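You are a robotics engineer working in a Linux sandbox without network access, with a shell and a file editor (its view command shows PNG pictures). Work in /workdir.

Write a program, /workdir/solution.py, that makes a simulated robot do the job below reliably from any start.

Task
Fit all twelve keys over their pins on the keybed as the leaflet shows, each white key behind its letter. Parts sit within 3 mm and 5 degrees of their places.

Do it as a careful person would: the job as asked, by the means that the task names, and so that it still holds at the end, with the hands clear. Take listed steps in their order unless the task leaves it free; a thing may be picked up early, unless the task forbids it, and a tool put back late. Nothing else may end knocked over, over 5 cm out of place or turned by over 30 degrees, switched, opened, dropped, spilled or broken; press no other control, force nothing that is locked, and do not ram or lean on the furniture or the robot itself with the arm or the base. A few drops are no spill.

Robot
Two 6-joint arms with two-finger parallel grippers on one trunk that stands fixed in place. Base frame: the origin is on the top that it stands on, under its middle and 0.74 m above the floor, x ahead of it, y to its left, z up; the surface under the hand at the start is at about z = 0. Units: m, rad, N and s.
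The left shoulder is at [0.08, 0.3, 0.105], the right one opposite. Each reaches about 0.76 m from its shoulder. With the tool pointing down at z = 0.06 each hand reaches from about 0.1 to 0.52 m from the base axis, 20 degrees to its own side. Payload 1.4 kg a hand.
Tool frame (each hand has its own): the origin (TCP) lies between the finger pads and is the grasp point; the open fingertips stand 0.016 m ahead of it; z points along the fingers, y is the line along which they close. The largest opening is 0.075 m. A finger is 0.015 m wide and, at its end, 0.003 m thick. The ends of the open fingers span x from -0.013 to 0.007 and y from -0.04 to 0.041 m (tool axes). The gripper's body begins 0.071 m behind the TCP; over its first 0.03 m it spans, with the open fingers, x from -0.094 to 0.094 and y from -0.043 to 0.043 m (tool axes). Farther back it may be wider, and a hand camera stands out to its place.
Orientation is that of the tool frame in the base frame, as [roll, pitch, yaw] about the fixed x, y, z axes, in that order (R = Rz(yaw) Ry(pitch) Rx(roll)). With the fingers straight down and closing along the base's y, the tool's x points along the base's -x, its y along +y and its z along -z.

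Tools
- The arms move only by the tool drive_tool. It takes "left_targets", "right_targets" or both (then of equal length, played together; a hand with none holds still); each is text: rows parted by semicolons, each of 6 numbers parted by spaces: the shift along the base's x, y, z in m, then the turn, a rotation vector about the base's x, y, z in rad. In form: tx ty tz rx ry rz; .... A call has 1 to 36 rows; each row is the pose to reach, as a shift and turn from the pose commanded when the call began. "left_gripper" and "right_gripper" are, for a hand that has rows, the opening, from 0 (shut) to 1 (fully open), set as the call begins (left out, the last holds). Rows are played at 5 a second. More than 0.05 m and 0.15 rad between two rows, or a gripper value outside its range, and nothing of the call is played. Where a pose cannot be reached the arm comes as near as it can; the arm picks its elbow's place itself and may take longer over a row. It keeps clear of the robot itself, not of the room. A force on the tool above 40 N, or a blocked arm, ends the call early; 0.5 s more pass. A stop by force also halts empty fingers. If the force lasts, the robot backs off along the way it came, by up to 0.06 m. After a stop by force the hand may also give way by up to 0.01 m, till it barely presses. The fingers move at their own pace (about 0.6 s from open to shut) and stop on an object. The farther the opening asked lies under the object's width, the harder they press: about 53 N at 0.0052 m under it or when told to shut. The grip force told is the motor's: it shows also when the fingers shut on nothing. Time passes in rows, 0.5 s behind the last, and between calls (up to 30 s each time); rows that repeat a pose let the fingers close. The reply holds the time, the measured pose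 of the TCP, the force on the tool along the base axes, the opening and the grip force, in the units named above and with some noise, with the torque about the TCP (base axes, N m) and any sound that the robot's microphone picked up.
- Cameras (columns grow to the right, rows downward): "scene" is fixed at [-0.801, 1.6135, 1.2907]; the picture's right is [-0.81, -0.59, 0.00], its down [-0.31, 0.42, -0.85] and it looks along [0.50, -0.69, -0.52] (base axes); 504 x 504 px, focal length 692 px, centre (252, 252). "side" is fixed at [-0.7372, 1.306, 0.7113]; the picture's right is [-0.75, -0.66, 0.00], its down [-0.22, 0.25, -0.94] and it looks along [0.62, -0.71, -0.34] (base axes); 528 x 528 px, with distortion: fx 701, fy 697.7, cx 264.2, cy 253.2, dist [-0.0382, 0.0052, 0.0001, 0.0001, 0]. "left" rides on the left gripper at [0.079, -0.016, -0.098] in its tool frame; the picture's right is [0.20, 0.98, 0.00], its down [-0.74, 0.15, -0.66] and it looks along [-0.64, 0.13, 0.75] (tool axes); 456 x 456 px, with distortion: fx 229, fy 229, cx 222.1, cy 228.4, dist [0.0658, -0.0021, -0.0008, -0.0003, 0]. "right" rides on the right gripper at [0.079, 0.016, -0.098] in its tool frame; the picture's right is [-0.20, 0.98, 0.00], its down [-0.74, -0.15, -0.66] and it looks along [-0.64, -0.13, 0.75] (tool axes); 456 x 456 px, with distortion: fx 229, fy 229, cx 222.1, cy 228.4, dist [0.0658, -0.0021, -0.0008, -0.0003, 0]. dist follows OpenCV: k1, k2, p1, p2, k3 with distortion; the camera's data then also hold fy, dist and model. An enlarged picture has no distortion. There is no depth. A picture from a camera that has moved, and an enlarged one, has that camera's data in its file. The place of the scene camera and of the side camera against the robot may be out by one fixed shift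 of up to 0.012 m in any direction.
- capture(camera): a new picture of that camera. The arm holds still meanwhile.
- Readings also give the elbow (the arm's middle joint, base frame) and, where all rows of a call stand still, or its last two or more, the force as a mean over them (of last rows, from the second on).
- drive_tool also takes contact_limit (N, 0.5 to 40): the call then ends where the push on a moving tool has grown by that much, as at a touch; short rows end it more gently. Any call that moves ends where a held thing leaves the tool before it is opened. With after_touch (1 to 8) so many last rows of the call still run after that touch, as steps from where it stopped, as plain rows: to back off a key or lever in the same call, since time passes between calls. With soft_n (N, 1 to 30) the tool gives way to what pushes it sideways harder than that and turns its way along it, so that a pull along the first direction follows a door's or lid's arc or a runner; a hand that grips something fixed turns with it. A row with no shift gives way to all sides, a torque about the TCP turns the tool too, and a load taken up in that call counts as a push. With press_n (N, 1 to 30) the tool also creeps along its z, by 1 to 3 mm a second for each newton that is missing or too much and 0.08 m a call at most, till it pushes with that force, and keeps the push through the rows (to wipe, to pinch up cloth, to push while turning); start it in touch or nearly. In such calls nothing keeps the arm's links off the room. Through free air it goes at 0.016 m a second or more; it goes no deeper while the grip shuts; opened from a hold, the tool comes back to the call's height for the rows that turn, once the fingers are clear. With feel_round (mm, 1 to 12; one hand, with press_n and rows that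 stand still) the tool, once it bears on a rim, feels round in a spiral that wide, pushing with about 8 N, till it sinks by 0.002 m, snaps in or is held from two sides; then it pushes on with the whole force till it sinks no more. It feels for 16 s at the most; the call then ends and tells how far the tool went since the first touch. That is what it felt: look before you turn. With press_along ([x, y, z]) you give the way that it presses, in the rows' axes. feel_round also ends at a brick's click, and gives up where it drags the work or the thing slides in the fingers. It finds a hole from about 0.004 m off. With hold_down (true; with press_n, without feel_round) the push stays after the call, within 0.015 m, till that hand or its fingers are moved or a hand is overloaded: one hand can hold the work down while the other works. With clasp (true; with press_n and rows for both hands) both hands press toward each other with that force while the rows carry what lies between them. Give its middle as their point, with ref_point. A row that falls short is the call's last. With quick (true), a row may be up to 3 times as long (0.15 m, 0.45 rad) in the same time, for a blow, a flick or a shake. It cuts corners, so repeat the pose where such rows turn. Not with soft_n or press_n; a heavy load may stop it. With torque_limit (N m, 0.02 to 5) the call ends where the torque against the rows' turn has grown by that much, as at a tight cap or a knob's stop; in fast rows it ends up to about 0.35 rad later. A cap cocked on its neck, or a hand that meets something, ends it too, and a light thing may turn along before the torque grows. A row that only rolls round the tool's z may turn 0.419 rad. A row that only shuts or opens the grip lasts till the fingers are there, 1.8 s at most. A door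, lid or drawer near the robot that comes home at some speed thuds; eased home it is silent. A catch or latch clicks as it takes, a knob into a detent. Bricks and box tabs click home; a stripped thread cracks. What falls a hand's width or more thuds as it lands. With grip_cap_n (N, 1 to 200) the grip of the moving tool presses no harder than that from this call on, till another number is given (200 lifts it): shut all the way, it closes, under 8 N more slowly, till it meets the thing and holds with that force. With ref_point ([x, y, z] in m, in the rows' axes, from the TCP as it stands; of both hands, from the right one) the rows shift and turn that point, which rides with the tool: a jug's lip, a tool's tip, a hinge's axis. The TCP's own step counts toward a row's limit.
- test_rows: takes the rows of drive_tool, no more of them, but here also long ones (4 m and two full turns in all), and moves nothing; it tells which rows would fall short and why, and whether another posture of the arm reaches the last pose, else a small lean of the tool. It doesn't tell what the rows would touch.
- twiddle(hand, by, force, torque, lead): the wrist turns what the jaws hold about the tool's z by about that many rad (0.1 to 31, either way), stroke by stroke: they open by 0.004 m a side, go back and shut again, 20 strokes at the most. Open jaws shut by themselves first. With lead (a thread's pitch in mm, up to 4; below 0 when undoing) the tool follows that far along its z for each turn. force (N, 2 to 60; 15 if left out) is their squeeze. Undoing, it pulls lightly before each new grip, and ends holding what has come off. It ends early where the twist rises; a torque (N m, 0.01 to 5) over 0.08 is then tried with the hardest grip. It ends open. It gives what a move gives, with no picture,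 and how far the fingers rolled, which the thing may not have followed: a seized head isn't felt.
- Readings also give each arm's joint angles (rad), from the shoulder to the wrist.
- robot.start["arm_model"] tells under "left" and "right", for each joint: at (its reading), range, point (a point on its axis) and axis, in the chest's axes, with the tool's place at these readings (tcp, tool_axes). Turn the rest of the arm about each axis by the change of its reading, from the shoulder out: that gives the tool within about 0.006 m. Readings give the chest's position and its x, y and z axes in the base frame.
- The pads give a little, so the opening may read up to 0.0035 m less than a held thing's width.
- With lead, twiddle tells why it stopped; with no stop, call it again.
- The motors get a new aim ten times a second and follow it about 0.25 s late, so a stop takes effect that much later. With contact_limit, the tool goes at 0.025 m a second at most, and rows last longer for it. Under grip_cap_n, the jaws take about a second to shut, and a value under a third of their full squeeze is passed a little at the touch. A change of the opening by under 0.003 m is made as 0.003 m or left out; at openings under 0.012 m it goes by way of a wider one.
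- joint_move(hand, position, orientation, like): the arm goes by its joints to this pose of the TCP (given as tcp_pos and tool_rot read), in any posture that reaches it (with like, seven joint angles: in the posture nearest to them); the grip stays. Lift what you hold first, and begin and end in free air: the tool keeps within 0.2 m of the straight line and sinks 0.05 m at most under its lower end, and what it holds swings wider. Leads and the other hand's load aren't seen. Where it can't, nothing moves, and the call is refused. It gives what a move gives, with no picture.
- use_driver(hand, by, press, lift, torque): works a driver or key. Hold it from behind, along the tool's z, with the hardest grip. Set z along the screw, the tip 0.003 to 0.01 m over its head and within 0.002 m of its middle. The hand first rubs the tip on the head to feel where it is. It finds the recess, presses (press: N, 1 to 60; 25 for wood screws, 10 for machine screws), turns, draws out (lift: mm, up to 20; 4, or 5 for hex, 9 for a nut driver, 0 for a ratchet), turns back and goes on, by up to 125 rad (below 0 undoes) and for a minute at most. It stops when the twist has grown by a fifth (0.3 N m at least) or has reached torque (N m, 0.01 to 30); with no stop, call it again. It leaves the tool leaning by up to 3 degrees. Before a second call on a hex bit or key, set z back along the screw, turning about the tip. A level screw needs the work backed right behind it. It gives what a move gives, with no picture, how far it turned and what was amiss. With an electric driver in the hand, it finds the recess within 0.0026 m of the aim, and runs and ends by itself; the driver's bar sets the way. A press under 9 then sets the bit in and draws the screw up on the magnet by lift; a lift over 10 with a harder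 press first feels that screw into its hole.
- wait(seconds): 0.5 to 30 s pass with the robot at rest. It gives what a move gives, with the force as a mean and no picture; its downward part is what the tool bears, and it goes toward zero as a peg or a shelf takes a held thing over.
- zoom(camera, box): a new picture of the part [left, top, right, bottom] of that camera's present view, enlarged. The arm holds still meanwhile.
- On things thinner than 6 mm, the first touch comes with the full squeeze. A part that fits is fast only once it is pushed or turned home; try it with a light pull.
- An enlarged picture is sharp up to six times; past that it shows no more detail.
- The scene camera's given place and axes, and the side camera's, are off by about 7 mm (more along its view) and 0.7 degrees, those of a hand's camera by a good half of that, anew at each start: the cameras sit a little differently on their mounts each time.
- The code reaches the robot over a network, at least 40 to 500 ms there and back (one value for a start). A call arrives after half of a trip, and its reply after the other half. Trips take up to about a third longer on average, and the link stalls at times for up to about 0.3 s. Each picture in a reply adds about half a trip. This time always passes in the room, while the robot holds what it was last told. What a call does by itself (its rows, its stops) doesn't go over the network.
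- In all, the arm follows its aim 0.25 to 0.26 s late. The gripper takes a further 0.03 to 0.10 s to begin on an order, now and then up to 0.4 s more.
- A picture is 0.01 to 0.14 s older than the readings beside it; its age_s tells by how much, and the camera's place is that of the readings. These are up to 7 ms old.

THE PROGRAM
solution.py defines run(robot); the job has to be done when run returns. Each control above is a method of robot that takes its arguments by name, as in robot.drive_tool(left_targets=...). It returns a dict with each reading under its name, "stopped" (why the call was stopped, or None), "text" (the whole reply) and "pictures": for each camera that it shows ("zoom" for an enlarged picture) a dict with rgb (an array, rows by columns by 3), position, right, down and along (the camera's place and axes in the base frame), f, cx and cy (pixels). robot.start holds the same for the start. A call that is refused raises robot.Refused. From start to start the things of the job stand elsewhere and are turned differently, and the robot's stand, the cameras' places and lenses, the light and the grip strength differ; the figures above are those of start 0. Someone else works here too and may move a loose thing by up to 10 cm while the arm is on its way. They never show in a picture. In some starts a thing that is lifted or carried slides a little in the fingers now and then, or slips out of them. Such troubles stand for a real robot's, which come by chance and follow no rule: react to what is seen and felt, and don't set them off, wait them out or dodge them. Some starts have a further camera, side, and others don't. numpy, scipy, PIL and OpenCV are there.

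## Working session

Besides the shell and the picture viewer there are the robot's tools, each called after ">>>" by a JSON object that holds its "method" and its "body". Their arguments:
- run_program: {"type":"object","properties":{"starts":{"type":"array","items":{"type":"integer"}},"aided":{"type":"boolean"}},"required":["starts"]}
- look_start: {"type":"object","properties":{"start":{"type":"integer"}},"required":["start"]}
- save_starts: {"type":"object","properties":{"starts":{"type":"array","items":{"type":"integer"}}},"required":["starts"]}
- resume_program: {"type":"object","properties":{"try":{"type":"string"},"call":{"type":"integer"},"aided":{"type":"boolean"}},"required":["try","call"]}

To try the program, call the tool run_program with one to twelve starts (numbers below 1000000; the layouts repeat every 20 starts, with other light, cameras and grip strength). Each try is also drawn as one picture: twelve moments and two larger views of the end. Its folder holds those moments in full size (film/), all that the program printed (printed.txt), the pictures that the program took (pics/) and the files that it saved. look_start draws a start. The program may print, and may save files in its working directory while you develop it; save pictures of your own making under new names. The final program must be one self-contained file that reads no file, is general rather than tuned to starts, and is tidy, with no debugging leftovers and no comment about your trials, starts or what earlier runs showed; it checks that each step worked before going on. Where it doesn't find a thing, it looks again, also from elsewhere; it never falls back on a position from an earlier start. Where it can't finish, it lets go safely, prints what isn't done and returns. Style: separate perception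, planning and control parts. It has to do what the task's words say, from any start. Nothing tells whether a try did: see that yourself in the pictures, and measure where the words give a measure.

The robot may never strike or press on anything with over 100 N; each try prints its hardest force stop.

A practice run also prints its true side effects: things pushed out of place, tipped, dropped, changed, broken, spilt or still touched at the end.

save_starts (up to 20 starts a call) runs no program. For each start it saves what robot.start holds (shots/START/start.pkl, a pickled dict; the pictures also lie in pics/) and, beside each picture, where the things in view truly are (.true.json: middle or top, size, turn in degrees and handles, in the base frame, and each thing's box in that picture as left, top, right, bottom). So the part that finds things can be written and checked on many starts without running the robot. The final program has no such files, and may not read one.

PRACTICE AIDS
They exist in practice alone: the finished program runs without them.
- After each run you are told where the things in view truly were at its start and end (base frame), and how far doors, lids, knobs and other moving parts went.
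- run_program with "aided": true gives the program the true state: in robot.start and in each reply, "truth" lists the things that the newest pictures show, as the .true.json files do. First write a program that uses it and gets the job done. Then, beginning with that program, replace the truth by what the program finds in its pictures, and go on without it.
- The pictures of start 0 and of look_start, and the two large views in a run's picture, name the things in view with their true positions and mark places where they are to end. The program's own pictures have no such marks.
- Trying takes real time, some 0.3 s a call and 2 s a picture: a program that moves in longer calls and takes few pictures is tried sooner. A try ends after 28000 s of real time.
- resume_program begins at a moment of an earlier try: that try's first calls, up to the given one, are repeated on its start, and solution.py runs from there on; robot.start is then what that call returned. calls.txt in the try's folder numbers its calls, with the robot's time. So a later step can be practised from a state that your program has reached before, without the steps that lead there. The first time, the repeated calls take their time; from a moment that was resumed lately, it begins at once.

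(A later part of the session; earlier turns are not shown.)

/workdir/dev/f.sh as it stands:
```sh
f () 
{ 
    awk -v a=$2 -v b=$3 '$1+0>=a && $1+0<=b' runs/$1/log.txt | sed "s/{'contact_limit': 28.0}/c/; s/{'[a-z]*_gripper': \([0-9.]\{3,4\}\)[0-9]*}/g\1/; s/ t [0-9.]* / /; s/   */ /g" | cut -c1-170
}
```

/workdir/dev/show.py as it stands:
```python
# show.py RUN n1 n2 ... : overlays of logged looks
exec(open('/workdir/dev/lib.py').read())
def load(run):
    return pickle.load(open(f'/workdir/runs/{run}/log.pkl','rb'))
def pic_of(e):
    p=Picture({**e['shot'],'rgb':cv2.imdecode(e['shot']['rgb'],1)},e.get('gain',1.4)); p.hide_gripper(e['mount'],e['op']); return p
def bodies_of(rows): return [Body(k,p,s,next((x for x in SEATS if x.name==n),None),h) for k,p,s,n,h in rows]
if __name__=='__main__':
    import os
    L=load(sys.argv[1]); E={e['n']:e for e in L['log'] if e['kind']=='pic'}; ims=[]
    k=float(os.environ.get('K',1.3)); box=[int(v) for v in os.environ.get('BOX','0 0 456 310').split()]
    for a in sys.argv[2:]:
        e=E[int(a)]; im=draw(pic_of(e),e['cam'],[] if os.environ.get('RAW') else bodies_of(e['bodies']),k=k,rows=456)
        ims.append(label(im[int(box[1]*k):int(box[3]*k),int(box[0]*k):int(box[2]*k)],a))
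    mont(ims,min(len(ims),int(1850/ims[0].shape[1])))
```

>>> {"method": "run_program", "body": {"starts": [6,15,13,14,20,17,18,19,21,22,23,24]}}

```text
start 6: the program ran to its end; ended at 546 s after 341 calls; force stops 0; side effects: none; picture: runs/015_start6/film.png
truly, at the start (base frame, m): white piano key middle [0.385, 0.318, 0.022], turned -180.0 degrees; white piano key middle [0.33, -0.178, 0.022], turned 0.0 degrees; white piano key middle [0.22, 0.318, 0.022], turned -180.0 degrees; white piano key middle [0.44, -0.178, 0.022], turned 0.0 degrees; white piano key middle [0.495, 0.318, 0.022], turned -180.0 degrees; white piano key middle [0.33, 0.318, 0.022], turned -180.0 degrees; white piano key middle [0.275, -0.178, 0.022], turned 0.0 degrees; black piano key middle [0.275, 0.293, 0.028], turned -180.0 degrees; black piano key middle [0.44, 0.293, 0.028], turned -180.0 degrees; black piano key middle [0.22, -0.153, 0.028], turned 0.0 degrees; black piano key middle [0.385, -0.153, 0.028], turned 0.0 degrees; black piano key middle [0.495, -0.153, 0.028], turned 0.0 degrees; keybed frame middle [0.382, 0.07, 0.03], turned -90.0 degrees; keybed kit board middle [0.345, 0.07, 0.006], turned -90.0 degrees; keybed leaflet middle [0.63, 0.07, 0.133], turned -90.0 degrees; address label middle [0.32, -0.66, 0.075], turned -90.0 degrees
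truly, at the end (base frame, m): white piano key middle [0.388, 0.141, 0.044], turned -90.0 degrees; white piano key middle [0.388, 0.117, 0.044], turned -90.0 degrees; white piano key middle [0.388, 0.094, 0.044], turned -90.0 degrees; white piano key middle [0.388, 0.07, 0.044], turned -90.0 degrees; white piano key middle [0.388, 0.046, 0.044], turned -90.0 degrees; white piano key middle [0.388, 0.023, 0.044], turned -90.0 degrees; white piano key middle [0.388, -0.001, 0.044], turned -90.0 degrees; black piano key middle [0.413, 0.131, 0.05], turned 90.0 degrees; black piano key middle [0.412, 0.102, 0.05], turned -90.0 degrees; black piano key middle [0.412, 0.035, 0.05], turned -90.0 degrees; black piano key middle [0.412, 0.062, 0.05], turned -90.0 degrees; black piano key middle [0.412, 0.008, 0.05], turned -90.0 degrees; keybed frame middle [0.382, 0.07, 0.03], turned -90.0 degrees; keybed kit board middle [0.345, 0.07, 0.006], turned -90.0 degrees; address label middle [0.32, -0.66, 0.075], turned -90.0 degrees; label feeder middle [0.346, -0.66, 0.038], turned -90.0 degrees
[35] slid C (-0.0 0.1 -3.2 -0.0 0.1 -3.1)
[243] Key C sharp doesn't sit right.
calls 341

start 15: the program ran to its end; ended at 628 s after 333 calls; force stops 0; side effects: none; picture: runs/015_start15/film.png
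truly, at the start (base frame, m): white piano key middle [0.385, 0.318, 0.022], turned -180.0 degrees; white piano key middle [0.33, -0.178, 0.022], turned 0.0 degrees; white piano key middle [0.22, 0.318, 0.022], turned -180.0 degrees; white piano key middle [0.44, -0.178, 0.022], turned 0.0 degrees; white piano key middle [0.495, 0.318, 0.022], turned -180.0 degrees; white piano key middle [0.33, 0.318, 0.022], turned -180.0 degrees; white piano key middle [0.275, -0.178, 0.022], turned 0.0 degrees; black piano key middle [0.275, 0.293, 0.028], turned -180.0 degrees; black piano key middle [0.44, 0.293, 0.028], turned -180.0 degrees; black piano key middle [0.22, -0.153, 0.028], turned 0.0 degrees; black piano key middle [0.385, -0.153, 0.028], turned 0.0 degrees; black piano key middle [0.495, -0.153, 0.028], turned 0.0 degrees; keybed frame middle [0.382, 0.07, 0.03], turned -90.0 degrees; keybed kit board middle [0.345, 0.07, 0.006], turned -90.0 degrees; keybed leaflet middle [0.63, 0.07, 0.133], turned -90.0 degrees; address label middle [0.32, -0.66, 0.075], turned -90.0 degrees
truly, at the end (base frame, m): white piano key middle [0.388, 0.141, 0.044], turned -90.0 degrees; white piano key middle [0.388, 0.117, 0.044], turned -90.0 degrees; white piano key middle [0.388, 0.093, 0.044], turned -90.0 degrees; white piano key middle [0.388, 0.07, 0.044], turned -90.0 degrees; white piano key middle [0.388, 0.046, 0.044], turned -90.0 degrees; white piano key middle [0.388, 0.023, 0.044], turned -90.0 degrees; white piano key middle [0.387, 0.0, 0.044], turned -90.0 degrees; black piano key middle [0.412, 0.131, 0.05], turned -90.0 degrees; black piano key middle [0.412, 0.103, 0.05], turned -90.0 degrees; black piano key middle [0.412, 0.035, 0.05], turned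 -90.0 degrees; black piano key middle [0.412, 0.062, 0.05], turned -90.0 degrees; black piano key middle [0.412, 0.008, 0.05], turned -90.0 degrees; keybed frame middle [0.382, 0.07, 0.03], turned -90.0 degrees; keybed kit board middle [0.345, 0.07, 0.006], turned -90.0 degrees; address label middle [0.32, -0.66, 0.075], turned -90.0 degrees; label feeder middle [0.346, -0.66, 0.038], turned -90.0 degrees
[120] slid F (-1.8 0.6 1.6 -1.8 0.3 0.7)
[122] slid F (1.6 -0.7 -1.4 1.6 -0.1 -0.6)
[146] slid G (0.1 0.5 -2.8 0.2 -0.2 -1.2)
[255] slid black (-0.1 -0.3 -2.5 -0.1 -0.3 -3.3)
calls 333

start 13: the program ran to its end; ended at 186 s after 134 calls; force stops 0; side effects: keys c is still touched; picture: runs/015_start13/film.png
truly, at the start (base frame, m): white piano key middle [0.385, 0.318, 0.022], turned -180.0 degrees; white piano key middle [0.33, -0.178, 0.022], turned 0.0 degrees; white piano key middle [0.22, 0.318, 0.022], turned -180.0 degrees; white piano key middle [0.44, -0.178, 0.022], turned 0.0 degrees; white piano key middle [0.495, 0.318, 0.022], turned -180.0 degrees; white piano key middle [0.33, 0.318, 0.022], turned -180.0 degrees; white piano key middle [0.275, -0.178, 0.022], turned 0.0 degrees; black piano key middle [0.275, 0.293, 0.028], turned -180.0 degrees; black piano key middle [0.44, 0.293, 0.028], turned -180.0 degrees; black piano key middle [0.22, -0.153, 0.028], turned 0.0 degrees; black piano key middle [0.385, -0.153, 0.028], turned 0.0 degrees; black piano key middle [0.495, -0.153, 0.028], turned 0.0 degrees; keybed frame middle [0.382, 0.07, 0.03], turned -90.0 degrees; keybed kit board middle [0.345, 0.07, 0.006], turned -90.0 degrees; keybed leaflet middle [0.63, 0.07, 0.133], turned -90.0 degrees; address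 label middle [0.32, -0.66, 0.075], turned -90.0 degrees
truly, at the end (base frame, m): white piano key middle [0.371, 0.149, 0.067], turned -90.0 degrees; white piano key middle [0.33, -0.178, 0.022], turned 0.0 degrees; white piano key middle [0.22, 0.317, 0.022], turned 180.0 degrees; white piano key middle [0.44, -0.178, 0.022], turned 0.0 degrees; white piano key middle [0.495, 0.317, 0.022], turned 180.0 degrees; white piano key middle [0.33, 0.317, 0.022], turned -180.0 degrees; white piano key middle [0.275, -0.178, 0.022], turned 0.0 degrees; black piano key middle [0.275, 0.293, 0.028], turned 180.0 degrees; black piano key middle [0.44, 0.293, 0.028], turned 180.0 degrees; black piano key middle [0.22, -0.153, 0.028], turned 0.0 degrees; black piano key middle [0.385, -0.153, 0.028], turned 0.0 degrees; black piano key middle [0.495, -0.153, 0.028], turned 0.0 degrees; keybed frame middle [0.382, 0.07, 0.03], turned -90.0 degrees; keybed kit board middle [0.345, 0.07, 0.006], turned -90.0 degrees; keybed leaflet middle [0.63, 0.07, 0.133], turned -90.0 degrees; address label middle [0.32, -0.66, 0.075], turned -90.0 degrees
[134] Key C: the key doesn't go over its pins.
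[134] CRASH RuntimeError('still held')
calls 134

start 14: the program ran to its end; ended at 722 s after 378 calls; force stops 0; side effects: none; picture: runs/015_start14/film.png
truly, at the start (base frame, m): white piano key middle [0.385, 0.318, 0.022], turned -180.0 degrees; white piano key middle [0.33, -0.178, 0.022], turned 0.0 degrees; white piano key middle [0.22, 0.318, 0.022], turned -180.0 degrees; white piano key middle [0.44, -0.178, 0.022], turned 0.0 degrees; white piano key middle [0.495, 0.318, 0.022], turned -180.0 degrees; white piano key middle [0.33, 0.318, 0.022], turned -180.0 degrees; white piano key middle [0.275, -0.178, 0.022], turned 0.0 degrees; black piano key middle [0.275, 0.293, 0.028], turned -180.0 degrees; black piano key middle [0.44, 0.293, 0.028], turned -180.0 degrees; black piano key middle [0.22, -0.153, 0.028], turned 0.0 degrees; black piano key middle [0.385, -0.153, 0.028], turned 0.0 degrees; black piano key middle [0.495, -0.153, 0.028], turned 0.0 degrees; keybed frame middle [0.382, 0.07, 0.03], turned -90.0 degrees; keybed kit board middle [0.345, 0.07, 0.006], turned -90.0 degrees; keybed leaflet middle [0.63, 0.07, 0.133], turned -90.0 degrees; address label middle [0.32, -0.66, 0.075], turned -90.0 degrees
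truly, at the end (base frame, m): white piano key middle [0.388, 0.14, 0.044], turned -90.0 degrees; white piano key middle [0.388, 0.117, 0.044], turned -90.0 degrees; white piano key middle [0.388, 0.093, 0.044], turned -90.0 degrees; white piano key middle [0.388, 0.07, 0.044], turned -90.0 degrees; white piano key middle [0.387, 0.046, 0.044], turned -90.0 degrees; white piano key middle [0.388, 0.023, 0.044], turned -90.0 degrees; white piano key middle [0.387, -0.001, 0.044], turned -90.0 degrees; black piano key middle [0.412, 0.131, 0.05], turned -90.0 degrees; black piano key middle [0.412, 0.103, 0.05], turned -90.0 degrees; black piano key middle [0.412, 0.062, 0.05], turned -90.0 degrees; black piano key middle [0.412, 0.008, 0.05], turned -90.0 degrees; keybed frame middle [0.382, 0.07, 0.03], turned -90.0 degrees; keybed kit board middle [0.345, 0.07, 0.006], turned -90.0 degrees; address label middle [0.32, -0.66, 0.075], turned -90.0 degrees; label feeder middle [0.346, -0.66, 0.038], turned -90.0 degrees; blue patch lead middle [0.255, 0.689, 0.003]
calls 378

start 20: the program ran to its end; ended at 919 s after 481 calls; force stops 0; side effects: none; picture: runs/015_start20/film.png
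truly, at the start (base frame, m): white piano key middle [0.385, 0.368, 0.022], turned -180.0 degrees; white piano key middle [0.33, -0.128, 0.022], turned 0.0 degrees; white piano key middle [0.22, 0.368, 0.022], turned -180.0 degrees; white piano key middle [0.44, -0.128, 0.022], turned 0.0 degrees; white piano key middle [0.495, 0.368, 0.022], turned -180.0 degrees; white piano key middle [0.33, 0.368, 0.022], turned -180.0 degrees; white piano key middle [0.275, -0.128, 0.022], turned 0.0 degrees; black piano key middle [0.275, 0.343, 0.028], turned -180.0 degrees; black piano key middle [0.44, 0.343, 0.028], turned -180.0 degrees; black piano key middle [0.22, -0.103, 0.028], turned 0.0 degrees; black piano key middle [0.385, -0.103, 0.028], turned 0.0 degrees; black piano key middle [0.495, -0.103, 0.028], turned 0.0 degrees; keybed frame middle [0.382, 0.12, 0.03], turned -90.0 degrees; keybed kit board middle [0.345, 0.12, 0.006], turned -90.0 degrees; keybed leaflet middle [0.636, 0.131, 0.133], turned -89.0 degrees
truly, at the end (base frame, m): white piano key middle [0.387, 0.191, 0.044], turned -90.0 degrees; white piano key middle [0.388, 0.167, 0.044], turned -90.0 degrees; white piano key middle [0.388, 0.144, 0.044], turned -90.0 degrees; white piano key middle [0.388, 0.12, 0.044], turned -90.0 degrees; white piano key middle [0.387, 0.097, 0.044], turned -90.0 degrees; white piano key middle [0.388, 0.073, 0.044], turned -90.0 degrees; white piano key middle [0.387, 0.05, 0.044], turned -90.0 degrees; black piano key middle [0.412, 0.181, 0.05], turned -90.0 degrees; black piano key middle [0.412, 0.153, 0.05], turned -90.0 degrees; black piano key middle [0.412, 0.085, 0.05], turned -90.0 degrees; black piano key middle [0.412, 0.112, 0.05], turned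 -90.0 degrees; black piano key middle [0.412, 0.058, 0.05], turned -90.0 degrees; keybed frame middle [0.382, 0.12, 0.03], turned -90.0 degrees; keybed kit board middle [0.345, 0.12, 0.006], turned -90.0 degrees; address label middle [0.32, -0.61, 0.075], turned -90.0 degrees; label feeder middle [0.346, -0.61, 0.038], turned -90.0 degrees
[76] Key D: the key isn't where it was.
[103] Key D: the key isn't where it was.
[130] Key D: the key isn't where it was.
[162] gripped D (0.8 0.1 2.3 1.7 -0.3 17.2)
calls 481

start 17: the program ran to its end; ended at 540 s after 332 calls; force stops 0; side effects: none; picture: runs/015_start17/film.png
truly, at the start (base frame, m): white piano key middle [0.385, 0.318, 0.022], turned -180.0 degrees; white piano key middle [0.33, -0.178, 0.022], turned 0.0 degrees; white piano key middle [0.22, 0.318, 0.022], turned -180.0 degrees; white piano key middle [0.44, -0.178, 0.022], turned 0.0 degrees; white piano key middle [0.495, 0.318, 0.022], turned -180.0 degrees; white piano key middle [0.33, 0.318, 0.022], turned -180.0 degrees; white piano key middle [0.275, -0.178, 0.022], turned 0.0 degrees; black piano key middle [0.275, 0.293, 0.028], turned -180.0 degrees; black piano key middle [0.44, 0.293, 0.028], turned -180.0 degrees; black piano key middle [0.22, -0.153, 0.028], turned 0.0 degrees; black piano key middle [0.385, -0.153, 0.028], turned 0.0 degrees; black piano key middle [0.495, -0.153, 0.028], turned 0.0 degrees; keybed frame middle [0.382, 0.07, 0.03], turned -90.0 degrees; keybed kit board middle [0.345, 0.07, 0.006], turned -90.0 degrees; keybed leaflet middle [0.63, 0.07, 0.133], turned -90.0 degrees; address label middle [0.32, -0.66, 0.075], turned -90.0 degrees
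truly, at the end (base frame, m): white piano key middle [0.388, 0.141, 0.044], turned -90.0 degrees; white piano key middle [0.388, 0.117, 0.044], turned -90.0 degrees; white piano key middle [0.388, 0.093, 0.044], turned -90.0 degrees; white piano key middle [0.387, 0.07, 0.044], turned -90.0 degrees; white piano key middle [0.388, 0.047, 0.044], turned -90.0 degrees; white piano key middle [0.388, 0.023, 0.044], turned -90.0 degrees; white piano key middle [0.387, 0.0, 0.044], turned -90.0 degrees; black piano key middle [0.412, 0.131, 0.05], turned -90.0 degrees; black piano key middle [0.412, 0.103, 0.05], turned -90.0 degrees; black piano key middle [0.412, 0.035, 0.05], turned -90.0 degrees; black piano key middle [0.411, 0.062, 0.05], turned -90.0 degrees; black piano key middle [0.412, 0.008, 0.05], turned -90.0 degrees; keybed frame middle [0.382, 0.07, 0.03], turned -90.0 degrees; keybed kit board middle [0.345, 0.07, 0.006], turned -90.0 degrees; address label middle [0.32, -0.66, 0.075], turned -90.0 degrees; label feeder middle [0.346, -0.66, 0.038], turned -90.0 degrees
calls 332

start 18: the program ran to its end; ended at 732 s after 388 calls; force stops 0; side effects: none; picture: runs/015_start18/film.png
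truly, at the start (base frame, m): white piano key middle [0.385, 0.318, 0.022], turned -180.0 degrees; white piano key middle [0.33, -0.178, 0.022], turned 0.0 degrees; white piano key middle [0.22, 0.318, 0.022], turned -180.0 degrees; white piano key middle [0.44, -0.178, 0.022], turned 0.0 degrees; white piano key middle [0.495, 0.318, 0.022], turned -180.0 degrees; white piano key middle [0.33, 0.318, 0.022], turned -180.0 degrees; white piano key middle [0.275, -0.178, 0.022], turned 0.0 degrees; black piano key middle [0.275, 0.293, 0.028], turned -180.0 degrees; black piano key middle [0.44, 0.293, 0.028], turned -180.0 degrees; black piano key middle [0.22, -0.153, 0.028], turned 0.0 degrees; black piano key middle [0.385, -0.153, 0.028], turned 0.0 degrees; black piano key middle [0.495, -0.153, 0.028], turned 0.0 degrees; keybed frame middle [0.382, 0.07, 0.03], turned -90.0 degrees; keybed kit board middle [0.345, 0.07, 0.006], turned -90.0 degrees; keybed leaflet middle [0.63, 0.07, 0.133], turned -90.0 degrees; address label middle [0.32, -0.66, 0.075], turned -90.0 degrees
truly, at the end (base frame, m): white piano key middle [0.388, 0.14, 0.044], turned -90.0 degrees; white piano key middle [0.388, 0.117, 0.044], turned -90.0 degrees; white piano key middle [0.388, 0.093, 0.044], turned -90.0 degrees; white piano key middle [0.388, 0.07, 0.044], turned -90.0 degrees; white piano key middle [0.388, 0.047, 0.044], turned -90.0 degrees; white piano key middle [0.388, 0.023, 0.044], turned -90.0 degrees; white piano key middle [0.388, 0.0, 0.044], turned -90.0 degrees; black piano key middle [0.412, 0.131, 0.05], turned -90.0 degrees; black piano key middle [0.412, 0.103, 0.05], turned -90.0 degrees; black piano key middle [0.412, 0.035, 0.05], turned -90.0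 degrees; black piano key middle [0.412, 0.062, 0.05], turned -90.0 degrees; black piano key middle [0.412, 0.008, 0.05], turned -90.0 degrees; keybed frame middle [0.382, 0.07, 0.03], turned -90.0 degrees; keybed kit board middle [0.345, 0.07, 0.006], turned -90.0 degrees; address label middle [0.32, -0.66, 0.075], turned -90.0 degrees; label feeder middle [0.346, -0.66, 0.038], turned -90.0 degrees
[46] Key D: the key isn't where it was.
calls 388

start 19: the program ran to its end; ended at 664 s after 352 calls; force stops 0; side effects: none; picture: runs/015_start19/film.png
truly, at the start (base frame, m): white piano key middle [0.385, 0.318, 0.022], turned -180.0 degrees; white piano key middle [0.33, -0.178, 0.022], turned 0.0 degrees; white piano key middle [0.22, 0.318, 0.022], turned -180.0 degrees; white piano key middle [0.44, -0.178, 0.022], turned 0.0 degrees; white piano key middle [0.495, 0.318, 0.022], turned -180.0 degrees; white piano key middle [0.33, 0.318, 0.022], turned -180.0 degrees; white piano key middle [0.275, -0.178, 0.022], turned 0.0 degrees; black piano key middle [0.275, 0.293, 0.028], turned -180.0 degrees; black piano key middle [0.44, 0.293, 0.028], turned -180.0 degrees; black piano key middle [0.22, -0.153, 0.028], turned 0.0 degrees; black piano key middle [0.385, -0.153, 0.028], turned 0.0 degrees; black piano key middle [0.495, -0.153, 0.028], turned 0.0 degrees; keybed frame middle [0.382, 0.07, 0.03], turned -90.0 degrees; keybed kit board middle [0.345, 0.07, 0.006], turned -90.0 degrees; keybed leaflet middle [0.63, 0.07, 0.133], turned -90.0 degrees; address label middle [0.32, -0.66, 0.075], turned -90.0 degrees
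truly, at the end (base frame, m): white piano key middle [0.388, 0.14, 0.044], turned -90.0 degrees; white piano key middle [0.388, 0.117, 0.044], turned -90.0 degrees; white piano key middle [0.388, 0.094, 0.044], turned -90.0 degrees; white piano key middle [0.388, 0.07, 0.044], turned -90.0 degrees; white piano key middle [0.388, 0.046, 0.044], turned -90.0 degrees; white piano key middle [0.388, 0.023, 0.044], turned -90.0 degrees; white piano key middle [0.388, 0.0, 0.044], turned -90.0 degrees; black piano key middle [0.412, 0.131, 0.05], turned -90.0 degrees; black piano key middle [0.412, 0.103, 0.05], turned -90.0 degrees; black piano key middle [0.412, 0.035, 0.05], turned -90.0 degrees; black piano key middle [0.412, 0.061, 0.05], turned -90.0 degrees; black piano key middle [0.412, 0.008, 0.05], turned -90.0 degrees; keybed frame middle [0.382, 0.07, 0.03], turned -90.0 degrees; keybed kit board middle [0.345, 0.07, 0.006], turned -90.0 degrees; address label middle [0.32, -0.66, 0.075], turned -90.0 degrees; label feeder middle [0.346, -0.66, 0.038], turned -90.0 degrees
calls 352

start 21: the program ran to its end; ended at 748 s after 374 calls; force stops 0; side effects: none; picture: runs/015_start21/film.png
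truly, at the start (base frame, m): white piano key middle [0.385, 0.318, 0.022], turned -180.0 degrees; white piano key middle [0.33, -0.178, 0.022], turned 0.0 degrees; white piano key middle [0.22, 0.318, 0.022], turned -180.0 degrees; white piano key middle [0.44, -0.178, 0.022], turned 0.0 degrees; white piano key middle [0.495, 0.318, 0.022], turned -180.0 degrees; white piano key middle [0.33, 0.318, 0.022], turned -180.0 degrees; white piano key middle [0.275, -0.178, 0.022], turned 0.0 degrees; black piano key middle [0.275, 0.293, 0.028], turned -180.0 degrees; black piano key middle [0.44, 0.293, 0.028], turned -180.0 degrees; black piano key middle [0.22, -0.153, 0.028], turned 0.0 degrees; black piano key middle [0.385, -0.153, 0.028], turned 0.0 degrees; black piano key middle [0.495, -0.153, 0.028], turned 0.0 degrees; keybed frame middle [0.382, 0.07, 0.03], turned -90.0 degrees; keybed kit board middle [0.345, 0.07, 0.006], turned -90.0 degrees; keybed leaflet middle [0.63, 0.098, 0.133], turned -90.0 degrees; address label middle [0.32, -0.66, 0.075], turned -90.0 degrees
truly, at the end (base frame, m): white piano key middle [0.388, 0.14, 0.044], turned -90.0 degrees; white piano key middle [0.388, 0.117, 0.044], turned -90.0 degrees; white piano key middle [0.388, 0.093, 0.044], turned -90.0 degrees; white piano key middle [0.387, 0.07, 0.044], turned -90.0 degrees; white piano key middle [0.388, 0.047, 0.044], turned -90.0 degrees; white piano key middle [0.388, 0.023, 0.044], turned -90.0 degrees; white piano key middle [0.387, -0.001, 0.044], turned -90.0 degrees; black piano key middle [0.412, 0.131, 0.05], turned -90.0 degrees; black piano key middle [0.412, 0.103, 0.05], turned -90.0 degrees; black piano key middle [0.412, 0.035, 0.05], turned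 -90.0 degrees; black piano key middle [0.412, 0.062, 0.05], turned -90.0 degrees; black piano key middle [0.412, 0.008, 0.05], turned -90.0 degrees; keybed frame middle [0.382, 0.07, 0.03], turned -90.0 degrees; keybed kit board middle [0.345, 0.07, 0.006], turned -90.0 degrees; address label middle [0.32, -0.66, 0.075], turned -90.0 degrees; blue patch lead middle [0.255, 0.689, 0.003]
[265] Key D sharp doesn't sit right.
[296] slid black (-4.6 -0.6 3.0 -3.9 -1.1 -7.5)
[298] slid black (4.4 0.6 -4.0 5.1 0.9 6.8)
calls 374

start 22: the program ran to its end; ended at 21 s after 9 calls; force stops 0; side effects: none; picture: runs/015_start22/film.png
truly, at the start (base frame, m): white piano key middle [0.385, 0.318, 0.022], turned -180.0 degrees; white piano key middle [0.33, -0.178, 0.022], turned 0.0 degrees; white piano key middle [0.22, 0.318, 0.022], turned -180.0 degrees; white piano key middle [0.44, -0.178, 0.022], turned 0.0 degrees; white piano key middle [0.495, 0.318, 0.022], turned -180.0 degrees; white piano key middle [0.33, 0.318, 0.022], turned -180.0 degrees; white piano key middle [0.275, -0.178, 0.022], turned 0.0 degrees; black piano key middle [0.275, 0.293, 0.028], turned -180.0 degrees; black piano key middle [0.44, 0.293, 0.028], turned -180.0 degrees; black piano key middle [0.22, -0.153, 0.028], turned 0.0 degrees; black piano key middle [0.385, -0.153, 0.028], turned 0.0 degrees; black piano key middle [0.495, -0.153, 0.028], turned 0.0 degrees; keybed frame middle [0.382, 0.07, 0.03], turned -90.0 degrees; keybed kit board middle [0.345, 0.07, 0.006], turned -90.0 degrees; keybed leaflet middle [0.63, 0.07, 0.133], turned -90.0 degrees; address label middle [0.32, -0.66, 0.075], turned -90.0 degrees
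truly, at the end (base frame, m): white piano key middle [0.385, 0.318, 0.022], turned -180.0 degrees; white piano key middle [0.33, -0.178, 0.022], turned 0.0 degrees; white piano key middle [0.22, 0.318, 0.022], turned -180.0 degrees; white piano key middle [0.44, -0.178, 0.022], turned 0.0 degrees; white piano key middle [0.495, 0.318, 0.022], turned -180.0 degrees; white piano key middle [0.33, 0.318, 0.022], turned -180.0 degrees; white piano key middle [0.275, -0.178, 0.022], turned 0.0 degrees; black piano key middle [0.275, 0.293, 0.028], turned -180.0 degrees; black piano key middle [0.44, 0.293, 0.028], turned -180.0 degrees; black piano key middle [0.22, -0.153, 0.028], turned 0.0 degrees; black piano key middle [0.385, -0.153, 0.028], turned 0.0 degrees; black piano key middle [0.495, -0.153, 0.028], turned 0.0 degrees; keybed frame middle [0.382, 0.07, 0.03], turned -90.0 degrees; keybed kit board middle [0.345, 0.07, 0.006], turned -90.0 degrees; keybed leaflet middle [0.63, 0.07, 0.133], turned -90.0 degrees; address label middle [0.32, -0.66, 0.075], turned -90.0 degrees
[9] CRASH IndexError('index 7 is out of bounds for axis 0 with size 6')
calls 9

start 23: the program ran to its end; ended at 604 s after 322 calls; force stops 0; side effects: none; picture: runs/015_start23/film.png
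truly, at the start (base frame, m): white piano key middle [0.385, 0.318, 0.022], turned -180.0 degrees; white piano key middle [0.33, -0.178, 0.022], turned 0.0 degrees; white piano key middle [0.22, 0.318, 0.022], turned -180.0 degrees; white piano key middle [0.44, -0.178, 0.022], turned 0.0 degrees; white piano key middle [0.495, 0.318, 0.022], turned -180.0 degrees; white piano key middle [0.33, 0.318, 0.022], turned -180.0 degrees; white piano key middle [0.275, -0.178, 0.022], turned 0.0 degrees; black piano key middle [0.275, 0.293, 0.028], turned -180.0 degrees; black piano key middle [0.44, 0.293, 0.028], turned -180.0 degrees; black piano key middle [0.22, -0.153, 0.028], turned 0.0 degrees; black piano key middle [0.385, -0.153, 0.028], turned 0.0 degrees; black piano key middle [0.495, -0.153, 0.028], turned 0.0 degrees; keybed frame middle [0.382, 0.07, 0.03], turned -90.0 degrees; keybed kit board middle [0.345, 0.07, 0.006], turned -90.0 degrees; keybed leaflet middle [0.63, 0.07, 0.133], turned -90.0 degrees; address label middle [0.32, -0.66, 0.075], turned -90.0 degrees
truly, at the end (base frame, m): white piano key middle [0.388, 0.14, 0.044], turned -90.0 degrees; white piano key middle [0.388, 0.117, 0.044], turned -90.0 degrees; white piano key middle [0.387, 0.093, 0.044], turned -90.0 degrees; white piano key middle [0.387, 0.07, 0.044], turned -90.0 degrees; white piano key middle [0.388, 0.046, 0.044], turned -90.0 degrees; white piano key middle [0.387, 0.023, 0.044], turned -90.0 degrees; white piano key middle [0.387, 0.0, 0.044], turned -90.0 degrees; black piano key middle [0.412, 0.131, 0.05], turned -90.0 degrees; black piano key middle [0.412, 0.103, 0.05], turned -90.0 degrees; black piano key middle [0.22, -0.153, 0.028], turned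 0.0 degrees; black piano key middle [0.265, -0.154, 0.045], turned -84.0 degrees; black piano key middle [0.273, -0.174, 0.034], turned 180.0 degrees; keybed frame middle [0.382, 0.07, 0.03], turned -90.0 degrees; keybed leaflet middle [0.63, 0.07, 0.133], turned -90.0 degrees; keybed kit board middle [0.345, 0.07, 0.006], turned -90.0 degrees; blue patch lead middle [0.255, 0.689, 0.003]
[301] Key F sharp: the key isn't where it was.
[322] CRASH RuntimeError("key F sharp isn't to be found")
calls 322

start 24: the program ran to its end; ended at 676 s after 332 calls; force stops 0; side effects: none; picture: runs/015_start24/film.png
truly, at the start (base frame, m): white piano key middle [0.385, 0.318, 0.022], turned -180.0 degrees; white piano key middle [0.33, -0.178, 0.022], turned 0.0 degrees; white piano key middle [0.22, 0.318, 0.022], turned -180.0 degrees; white piano key middle [0.44, -0.178, 0.022], turned 0.0 degrees; white piano key middle [0.495, 0.318, 0.022], turned -180.0 degrees; white piano key middle [0.33, 0.318, 0.022], turned -180.0 degrees; white piano key middle [0.275, -0.178, 0.022], turned 0.0 degrees; black piano key middle [0.275, 0.293, 0.028], turned -180.0 degrees; black piano key middle [0.44, 0.293, 0.028], turned -180.0 degrees; black piano key middle [0.22, -0.153, 0.028], turned 0.0 degrees; black piano key middle [0.385, -0.153, 0.028], turned 0.0 degrees; black piano key middle [0.495, -0.153, 0.028], turned 0.0 degrees; keybed frame middle [0.382, 0.07, 0.03], turned -90.0 degrees; keybed kit board middle [0.345, 0.07, 0.006], turned -90.0 degrees; keybed leaflet middle [0.63, 0.07, 0.133], turned -90.0 degrees; address label middle [0.32, -0.66, 0.075], turned -90.0 degrees
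truly, at the end (base frame, m): white piano key middle [0.387, 0.14, 0.044], turned -90.0 degrees; white piano key middle [0.388, 0.117, 0.044], turned -90.0 degrees; white piano key middle [0.388, 0.093, 0.044], turned -90.0 degrees; white piano key middle [0.388, 0.07, 0.044], turned -90.0 degrees; white piano key middle [0.388, 0.046, 0.044], turned -90.0 degrees; white piano key middle [0.387, 0.023, 0.044], turned -90.0 degrees; white piano key middle [0.388, 0.0, 0.044], turned -90.0 degrees; black piano key middle [0.412, 0.131, 0.05], turned -90.0 degrees; black piano key middle [0.412, 0.103, 0.05], turned -90.0 degrees; black piano key middle [0.412, 0.035, 0.05], turned -90.0 degrees; black piano key middle [0.412, 0.062, 0.05], turned -90.0 degrees; black piano key middle [0.412, 0.008, 0.05], turned -90.0 degrees; keybed frame middle [0.382, 0.07, 0.03], turned -90.0 degrees; keybed kit board middle [0.345, 0.07, 0.006], turned -90.0 degrees; label feeder middle [0.346, -0.66, 0.038], turned -90.0 degrees; blue patch lead middle [0.255, 0.689, 0.003]
[88] Key E: the key isn't where it was.
[224] Key C sharp doesn't sit right.
calls 332
```

```bash
cd /workdir; source dev/f.sh; tail -12 runs/015_start22/log.txt; f 015_start13 0 48 | grep -v -E "^ *[0-9]+ (ALIGN|drive)" | cut -c1-150| head -48
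```

```text
                   ~~~~~~~~~^^^^^^^^^^^^^^^^^^^^^^^^^^^^^^^^^
  File "solution.py", line 892, in recognise
    fitted = match(picture, seen.camera, seen.covariance, [key], reach, backdrop=backdrop)
  File "solution.py", line 579, in match
    result.support[body] = min(result.support[body], cover_shown(picture, shapes, in_camera(), index))
                                                     ~~~~~~~~~~~^^^^^^^^^^^^^^^^^^^^^^^^^^^^^^^^^^^^^
  File "solution.py", line 522, in cover_shown
    expected, seen = shapes[index].paint[block], picture.lookup(picture.paints, points, UNSEEN)
                     ~~~~~~~~~~~~~~~~~~~^^^^^^^
IndexError: index 7 is out of bounds for axis 0 with size 6

   9 PRINT CRASH IndexError('index 7 is out of bounds for axis 0 with size 6') 0 VIEW left (320, 70) 0.3
 3 look l 6.7s (1.7 -4.5 1.2 2.2 0.3 -0.5) ke:523/1.00 +bl:67/0.98 +bl:42/0.98 
 3 VIEW left [203.27119758 291.37414706 0. ]
 5 look l 4.2s (8.8 -5.1 1.0 -1.1 -0.4 -0.7) ke:223/0.53 +E:208/0.99 +A:181/0.99 +bl:125/0.99 
 5 VIEW left [282.67380538 301.13252168 0. ]
 7 look l 6.3s (-1.7 4.4 -1.4 0.5 0.1 0.3) ke:151/0.54 E:214/0.99 A:210/0.99 bl:126/0.95 +C:186/0.99 
 7 VIEW left [362.07641317 310.8908963 0. ]
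 9 look l 7.8s (-1.6 3.0 0.0 0.0 0.2 -0.2) ke:58/0.46 C:215/0.99 +A:210/0.96 +bl:104/0.95 GONE ['A'] 
 9 VIEW left [441.47902097 320.64927092 0. ]
 11 look l 9.4s (1.9 -0.4 -0.2 -0.2 0.0 0.3) ke:53/0.08 C:206/0.99 bl:124/0.98 +G:211/0.98 
 11 VIEW right [331.77359747 71.50596897] -0.3
 14 look r 7.3s (15.4 -25.3 2.1 -4.3 1.1 7.7) ke:499/0.94 bl:32/0.96 GONE ['black', 'C', 'A'] 
 14 VIEW right [ 261.82144531 -185.04149972 0. ]
 16 look r 3.8s (-1.1 -3.8 1.4 -0.6 0.0 0.1) ke:191/0.45 bl:22/0.50 bl:56/0.96 +B:216/0.99 +bl:102/0.99 +D:192/0.99 
 16 VIEW right [ 341.2240531 -175.2831251 0. ]
 18 look r 5.4s (-1.2 3.8 -0.1 0.7 0.1 0.1) ke:196/0.40 bl:121/0.93 B:158/0.99 D:207/0.99 +F:195/0.99 GONE ['black'] 
 18 VIEW right [ 420.6266609 -165.52475048 0. ]
 20 look r 3.6s (2.8 10.5 1.2 0.6 0.2 0.2) ke:200/0.43 bl:105/0.95 F:215/0.99 +bl:114/0.99 
 20 VIEW right [ 500.02926869 -155.76637586 0. ]
 22 look r 3.1s (1.1 -4.9 -1.6 -0.2 0.1 -0.2) ke:44/0.55 bl:129/0.92 +F:216/0.96 GONE ['F'] 
 22 FILL C
 22 VIEW left [342.22576123 308.45130264 0. ] 0.0
 25 look l 4.1s (-1.2 6.4 0.2 0.6 -0.1 0.1) ke:91/0.23 bl:90/0.99 G:126/0.99 +C:213/0.99 +A:207/0.96 +bl:87/0.99 
 25 PICK left C(388 321 10) (69 5 29)
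 27 look l 4.2s (-0.5 1.9 0.1 0.5 -0.3 0.1) ke:82/0.32 G:186/0.48 C:178/0.75 A:193/0.47 GONE ['black'] 
 29 look l 1.8s (-0.0 1.7 -0.4 0.5 -0.2 -0.1) ke:84/0.12 G:181/0.54 C:179/0.76 A:183/0.58 
 31 look l 1.5s (-0.3 1.0 -0.3 -0.1 -0.5 -0.1) G:167/0.50 C:181/0.97 A:171/0.42 
 33 look l 2.1s (1.0 0.2 0.3 -0.0 -0.1 -0.1) G:163/0.65 C:182/0.96 GONE ['A'] 
 36 look l 2.8s (-0.1 2.5 0.7 0.6 -0.1 -0.4) ke:76/0.15 G:194/0.62 *C:82/0.99 hand (-72.1 -5.5 -17.5 -0.1 8.4 0.2)
 36 INSERT left C
 39 look l 2.7s (-2.4 -0.5 0.3 0.5 0.2 -0.2) ke:134/0.07 *C:83/0.93 hand (-72.1 -5.4 -17.5 -0.2 8.4 0.2)
 39 at (-2.4 -0.7 26.2) (-2.4 -1.3 25.2)
 41 look l 2.1s (-3.2 -1.4 0.5 0.7 0.2 -0.2) ke:133/0.10 *C:83/0.99 hand (-72.1 -5.3 -17.5 -0.2 8.4 0.2)
 41 at (-4.2 0.4 23.3) (-4.2 -0.3 22.1)
 43 look l 1.9s (-3.2 1.2 0.5 0.8 0.3 -0.2) ke:127/0.20 *C:83/0.99 hand (-72.1 -5.3 -17.5 -0.2 8.4 0.2)
 43 at (-3.0 2.7 24.1) (-3.0 2.3 23.4)
 45 look l 2.7s (-2.8 -0.7 0.1 0.8 0.2 -0.3) ke:131/0.07 *C:83/0.99 hand (-72.1 -5.3 -17.5 -0.2 8.5 0.2)
 45 at (-3.0 1.3 21.9) (-3.0 0.7 21.6)
 47 look l 1.8s (-1.8 -1.9 -0.5 0.8 0.2 -0.3) ke:129/0.10 *C:83/0.99 hand (-72.1 -5.3 -17.5 -0.2 8.5 0.2)
 47 at (-2.4 0.4 22.1) (-2.3 -0.2 21.5)
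 File "solution.py", line 1360, in fill
 return self.insert(arm, seat)
 ~~~~~~~~~~~^^^^^^^^^^^
 File "solution.py", line 1428, in g
 P(name.upper(), *[x.side if isinstance(x, Arm) else x.name if isinstance(x, Seat) else x.kind + _f(x.centre, 0) if isinstance(x, Body) else _f(x[:3, 
 ~^^^^^^^^^^^^
 File "solution.py", line 1333, in insert
 raise Setback("the key doesn't go over its pins")
```

```bash
cd /workdir && source dev/f.sh; f 015_start6 221 244 | cut -c1-150; f 015_start23 283 304 | cut -c1-150
```

```text
 221 drive l 23 (-47.1 -51.6 -63.4 4.1 -4.4 92.9) g0.42 F (1 0 0) op 32.3 
 222 look l 1.4s (1.2 0.6 0.8 -0.3 -0.3 -0.0) bl:104/0.70 
 223 drive l 6 (0.0 1.8 -21.1 0.4 0.1 -0.9) c F (0 -1 1) op 32.3 
 224 look l 1.8s (1.2 0.1 -0.1 -0.0 0.0 -0.0) bl:100/0.75 
 225 drive l 2 (-0.5 1.0 -0.7 0.1 0.1 0.1) c F (-0 -0 1) op 32.3 
 226 look l 1.4s (1.3 -0.0 -0.4 -0.0 0.1 -0.0) bl:99/0.71 
 227 drive l 4 (0.0 0.0 0.0 0.0 0.0 0.0) g0.0 F (0 -2 1) op 10.3 
 228 drive l 7 (-0.1 -0.1 41.8 -0.0 0.1 -0.1) F (0 0 -4) op 10.3 
 229 look l 1.8s (1.4 -0.1 -0.8 -0.0 -0.0 -0.0) *bl:59/0.68 hand (-51.4 0.2 -31.7 0.1 8.7 0.1)
 229 INSERT left C sharp
 230 drive l 2 (0.7 0.2 2.9 0.1 0.3 -0.1) F (-0 -1 -1) op 10.3 
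 231 drive l 21 (122.5 -157.0 8.8 1.3 -2.8 -89.5) F (-3 3 -2) op 10.3 
 232 look l 1.5s (-0.2 0.3 -0.2 0.2 -0.2 0.3) ke:657/0.99 *bl:54/0.72 hand (-51.5 0.1 -31.7 0.1 8.8 0.1)
 232 at (0.7 2.8 31.0) (0.7 3.5 31.5)
 232 ALIGN left (349 127 22) 23.0 (350 129 53)
 233 drive l 4 (-0.1 -1.8 -7.4 -0.2 0.3 -0.2) c F (-0 1 -0) op 10.3 
 234 look l 2.1s (-0.2 -0.2 -0.3 -0.0 -0.1 0.0) ke:654/0.98 *bl:51/0.73 hand (-51.5 0.2 -31.7 0.1 8.7 0.1)
 234 at (0.5 0.4 25.1) (0.5 0.6 25.9)
 235 drive l 4 (0.1 -0.2 -1.2 0.0 0.2 -0.1) c F (1 1 0) op 10.3 
 236 look l 2.0s (0.1 -0.2 -0.4 -0.0 -0.0 -0.0) ke:653/0.99 *bl:51/0.73 hand (-51.5 0.2 -31.7 0.1 8.7 0.1)
 236 at (-0.4 0.7 22.4) (-0.4 0.9 22.9)
 236 ALIGN left (349 127 22) 13.7 (349 127 44)
 237 drive l 5 (0.4 -0.4 -9.3 -0.0 0.1 -0.1) c F (-3 1 -1) op 10.3 
 238 look l 1.6s (0.1 -0.4 -0.5 -0.0 -0.1 0.0) ke:615/0.99 *bl:45/0.56 hand (-51.4 0.4 -31.7 0.1 8.7 0.1)
 238 at (-0.7 0.7 14.1) (-0.7 0.7 14.2)
 239 drive l 8 (0.1 -0.5 -16.0 -0.1 0.1 0.0) c F (2 -0 2) op 10.3 
 240 look l 1.5s (0.2 -0.2 -0.3 -0.1 0.0 0.0) ke:597/0.97 *bl:33/0.19 hand (-51.4 0.4 -31.7 0.0 8.7 0.1)
 240 at (0.7 0.0 -0.1) (0.7 -0.1 0.0)
 240 RELEASE left 18.0
 241 drive l 4 (0.0 0.0 0.0 0.0 0.0 0.0) g0.24 F (0 -0 2) op 18.2 
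 242 drive l 4 (0.2 0.2 19.9 -0.1 -0.0 0.0) F (0 0 -1) op 18.2 
 242 CHECK left black(407 129 38)
 243 look l 1.7s (-0.4 -0.6 -0.7 0.0 -0.1 0.0) ke:679/0.94 bl:50/0.70 
 243 holes off (-0.59 0.99 -0.85) (-0.64 0.96 2.29)
 243 PRINT Key C sharp doesn't sit right.
 243 FILL D sharp
 243 PICK left black(428 294 16) (48 0 38)
 244 drive l 2 (-0.3 -0.2 1.6 0.1 0.2 0.0) F (-7 2 -3) op 18.2 
 283 look r 2.8s (2.7 1.2 2.3 -0.0 -0.0 -0.2) ke:483/0.99 A:84/0.97 G:58/0.97 B:110/0.97 F:28/0.92 +bl:126/0.99 
 283 PICK right black(394 -152 16) (48 0 38)
 284 drive r 17 (14.2 7.6 -53.9 2.4 -0.9 69.2) g0.42 F (5 2 1) op 31.9 
 285 look r 1.5s (0.4 -1.1 -0.9 -0.1 -0.3 0.0) ke:74/0.97 bl:118/0.96 
 286 drive r 5 (-1.6 0.0 -18.8 0.2 0.1 -0.1) c F (1 -0 1) op 31.9 
 287 look r 1.1s (-0.3 -1.2 -0.1 0.1 -0.2 -0.0) ke:58/0.95 bl:113/0.99 
 288 drive r 4 (0.0 0.0 0.0 0.0 0.0 0.0) g0.0 F (-0 -0 0) op 10.3 
 289 drive r 7 (0.2 0.1 42.2 0.0 -0.1 0.1) F (0 -0 -1) op 10.3 
 290 look r 1.3s (-0.1 -0.2 -0.0 -0.0 -0.2 -0.0) ke:153/0.97 *bl:64/0.94 hand (-53.4 0.5 -31.2 0.4 8.7 0.1)
 290 LAY_DOWN right (202 -132 0)
 291 drive r 2 (0.2 -0.4 2.6 -0.2 0.2 0.0) F (6 4 0) op 10.3 
 292 drive r 24 (-143.8 30.9 -1.5 -0.4 -2.7 -90.2) F (2 1 0) op 10.3 
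 293 look r 1.3s (-0.9 0.5 -0.5 0.0 0.0 0.1) ke:418/0.98 *bl:64/0.96 hand (-53.5 0.6 -31.2 0.5 8.6 0.1)
 294 drive r 12 (0.8 -0.9 -43.3 0.0 0.1 -0.2) c F (3 -0 16) op 10.3 
 294 RELEASE right 26
 295 drive r 4 (0.0 0.0 0.0 0.0 0.0 0.0) g0.34 F (2 -1 3) op 26.2 
 296 drive r 3 (0.5 0.4 12.6 0.0 -0.2 -0.1) F (-0 -2 -1) op 26.2 
 297 look r 1.3s (-0.1 -0.1 -0.2 -0.0 -0.0 0.1) ke:180/0.79 B:53/0.68 bl:99/0.43 
 298 drive r 2 (-1.9 -0.6 3.2 -0.5 0.6 0.0) F (-1 -2 -0) op 26.2 
 299 drive r 12 (53.9 -197.1 68.5 1.3 9.4 -1.2) F (-4 2 -4) op 26.2 
 299 PICK left black(269 -125 16) (45 0 39)
 300 drive l 25 (-59.0 -449.7 -66.4 0.3 -21.6 1.3) g0.42 F (-5 12 -4) op 31.9 
 301 look l 2.9s (-1.3 0.0 -2.8 0.2 -0.0 -0.2) ke:411/0.92 GONE ['black'] 
 301 PRINT Key F sharp: the key isn't where it was.
 301 RECOVER
 301 VIEW right [ 269.15987725 -125.41298574 15.825 ] 0.0
 302 drive l 25 (60.9 450.3 67.6 -0.6 21.5 -1.2) F (-1 -1 -2) op 31.9 
 303 drive r 12 (-33.1 202.7 -14.4 2.2 -5.8 39.9) g0.0 F (1 -0 -1) op 0.0 
 304 look r 2.4s (-0.2 0.9 -0.4 -0.1 0.1 -0.2) ke:373/1.00 G:35/0.93 B:53/0.97 F:21/0.92 
 304 VIEW right [ 269.15987725 -125.41298574 15.825 ] 0.9
```

```bash
cd /workdir && K=1.35 python dev/show.py 015_start13 3 5 7 14 16 39 && cp pics/m.png pics/m1.png && K=1.35 python dev/show.py 015_start6 222 226 229 232 240 243; source dev/f.sh; grep -n "look" runs/015_start6/log.txt | head -12 | cut -c1-170; f 015_start6 215 221 | cut -c1-150
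```

```text
4:   3   look l 4.5s (-2.8 -4.4 1.7 1.9 -0.6 -0.4) ke:496/0.98 +bl:83/0.98  
7:   5   look l 3.4s (-11.6 -6.2 -0.3 -0.6 -0.3 0.1) ke:194/0.99 +E:209/0.98 +A:190/0.99 +bl:112/0.79  
10:   7   look l 7.6s (0.2 0.7 -0.7 -0.3 -0.1 0.0) ke:200/0.99 E:33/0.96 A:206/0.97 bl:96/0.73 +C:191/0.99  
13:   9   look l 3.8s (0.8 -0.1 -1.0 0.1 0.1 0.2) ke:123/0.97 A:197/0.95 C:206/0.99 +bl:126/0.93 +G:188/0.99  
16:  11   look l 4.9s (0.7 -0.0 -1.1 -0.0 -0.0 0.0) ke:54/0.98 C:48/0.97 bl:103/0.99 G:212/0.99  
20:  14   look r 1.8s (0.0 -0.2 -0.2 -0.0 0.0 0.0)   
23:  16   look r 9.6s (14.1 -21.5 4.5 -4.0 3.2 5.4) ke:515/0.88 bl:64/0.94 +bl:93/0.87  
26:  18   look r 4.8s (4.9 -2.8 -0.9 0.5 0.1 0.3) ke:212/0.99 bl:39/0.58 bl:31/0.97 +B:218/0.99 +bl:103/0.99 +D:168/0.99  
29:  20   look r 1.9s (0.1 -0.1 0.4 0.3 0.1 0.2) ke:275/0.97 bl:95/0.99 bl:46/0.97 B:209/0.99 D:217/0.99 +F:166/0.99  
32:  22   look r 3.4s (0.2 -0.4 0.2 -0.1 0.0 -0.1) ke:182/0.99 bl:96/0.99 bl:91/0.95 D:162/0.97 F:212/0.99  
35:  24   look r 2.5s (-0.4 0.3 0.0 -0.0 0.1 0.2) ke:81/0.99 bl:119/0.97 F:216/0.95  
40:  27   look l 1.3s (0.5 1.6 -0.2 -0.5 0.4 0.0) ke:22/0.69 bl:99/0.64 C:178/0.99  
 215 look r 1.6s (0.1 0.0 0.3 -0.0 0.2 0.1) ke:583/0.92 *B:107/0.96 hand (-72.5 5.4 -19.3 -0.1 7.7 -0.3)
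 215 at (-0.2 -0.3 2.8) (-0.2 0.1 2.6)
 215 RELEASE right 18.0
 216 drive r 4 (0.0 0.0 0.0 0.0 0.0 0.0) g0.24 F (-0 0 1) op 18.2 
 217 drive r 3 (-0.2 -0.0 15.9 -0.1 -0.0 0.0) F (-1 -1 -1) op 18.2 
 217 CHECK right B(389 -3 32)
 218 look r 1.5s (-0.9 0.3 -0.5 -0.0 -0.2 0.0) ke:790/0.95 B:140/0.94 
 218 holes off (-0.15 -0.70 0.02) (-0.15 -0.61 0.37)
 218 FILL C sharp
 219 drive r 2 (-0.6 -0.2 1.7 -0.0 0.0 0.1) F (0 -2 0) op 18.2 
 220 drive r 18 (-75.4 -331.1 53.3 -3.1 6.6 -2.9) F (2 -0 1) op 18.2 
 220 PICK left black(262 285 16) (48 0 38)
 221 drive l 23 (-47.1 -51.6 -63.4 4.1 -4.4 92.9) g0.42 F (1 0 0) op 32.3 
```

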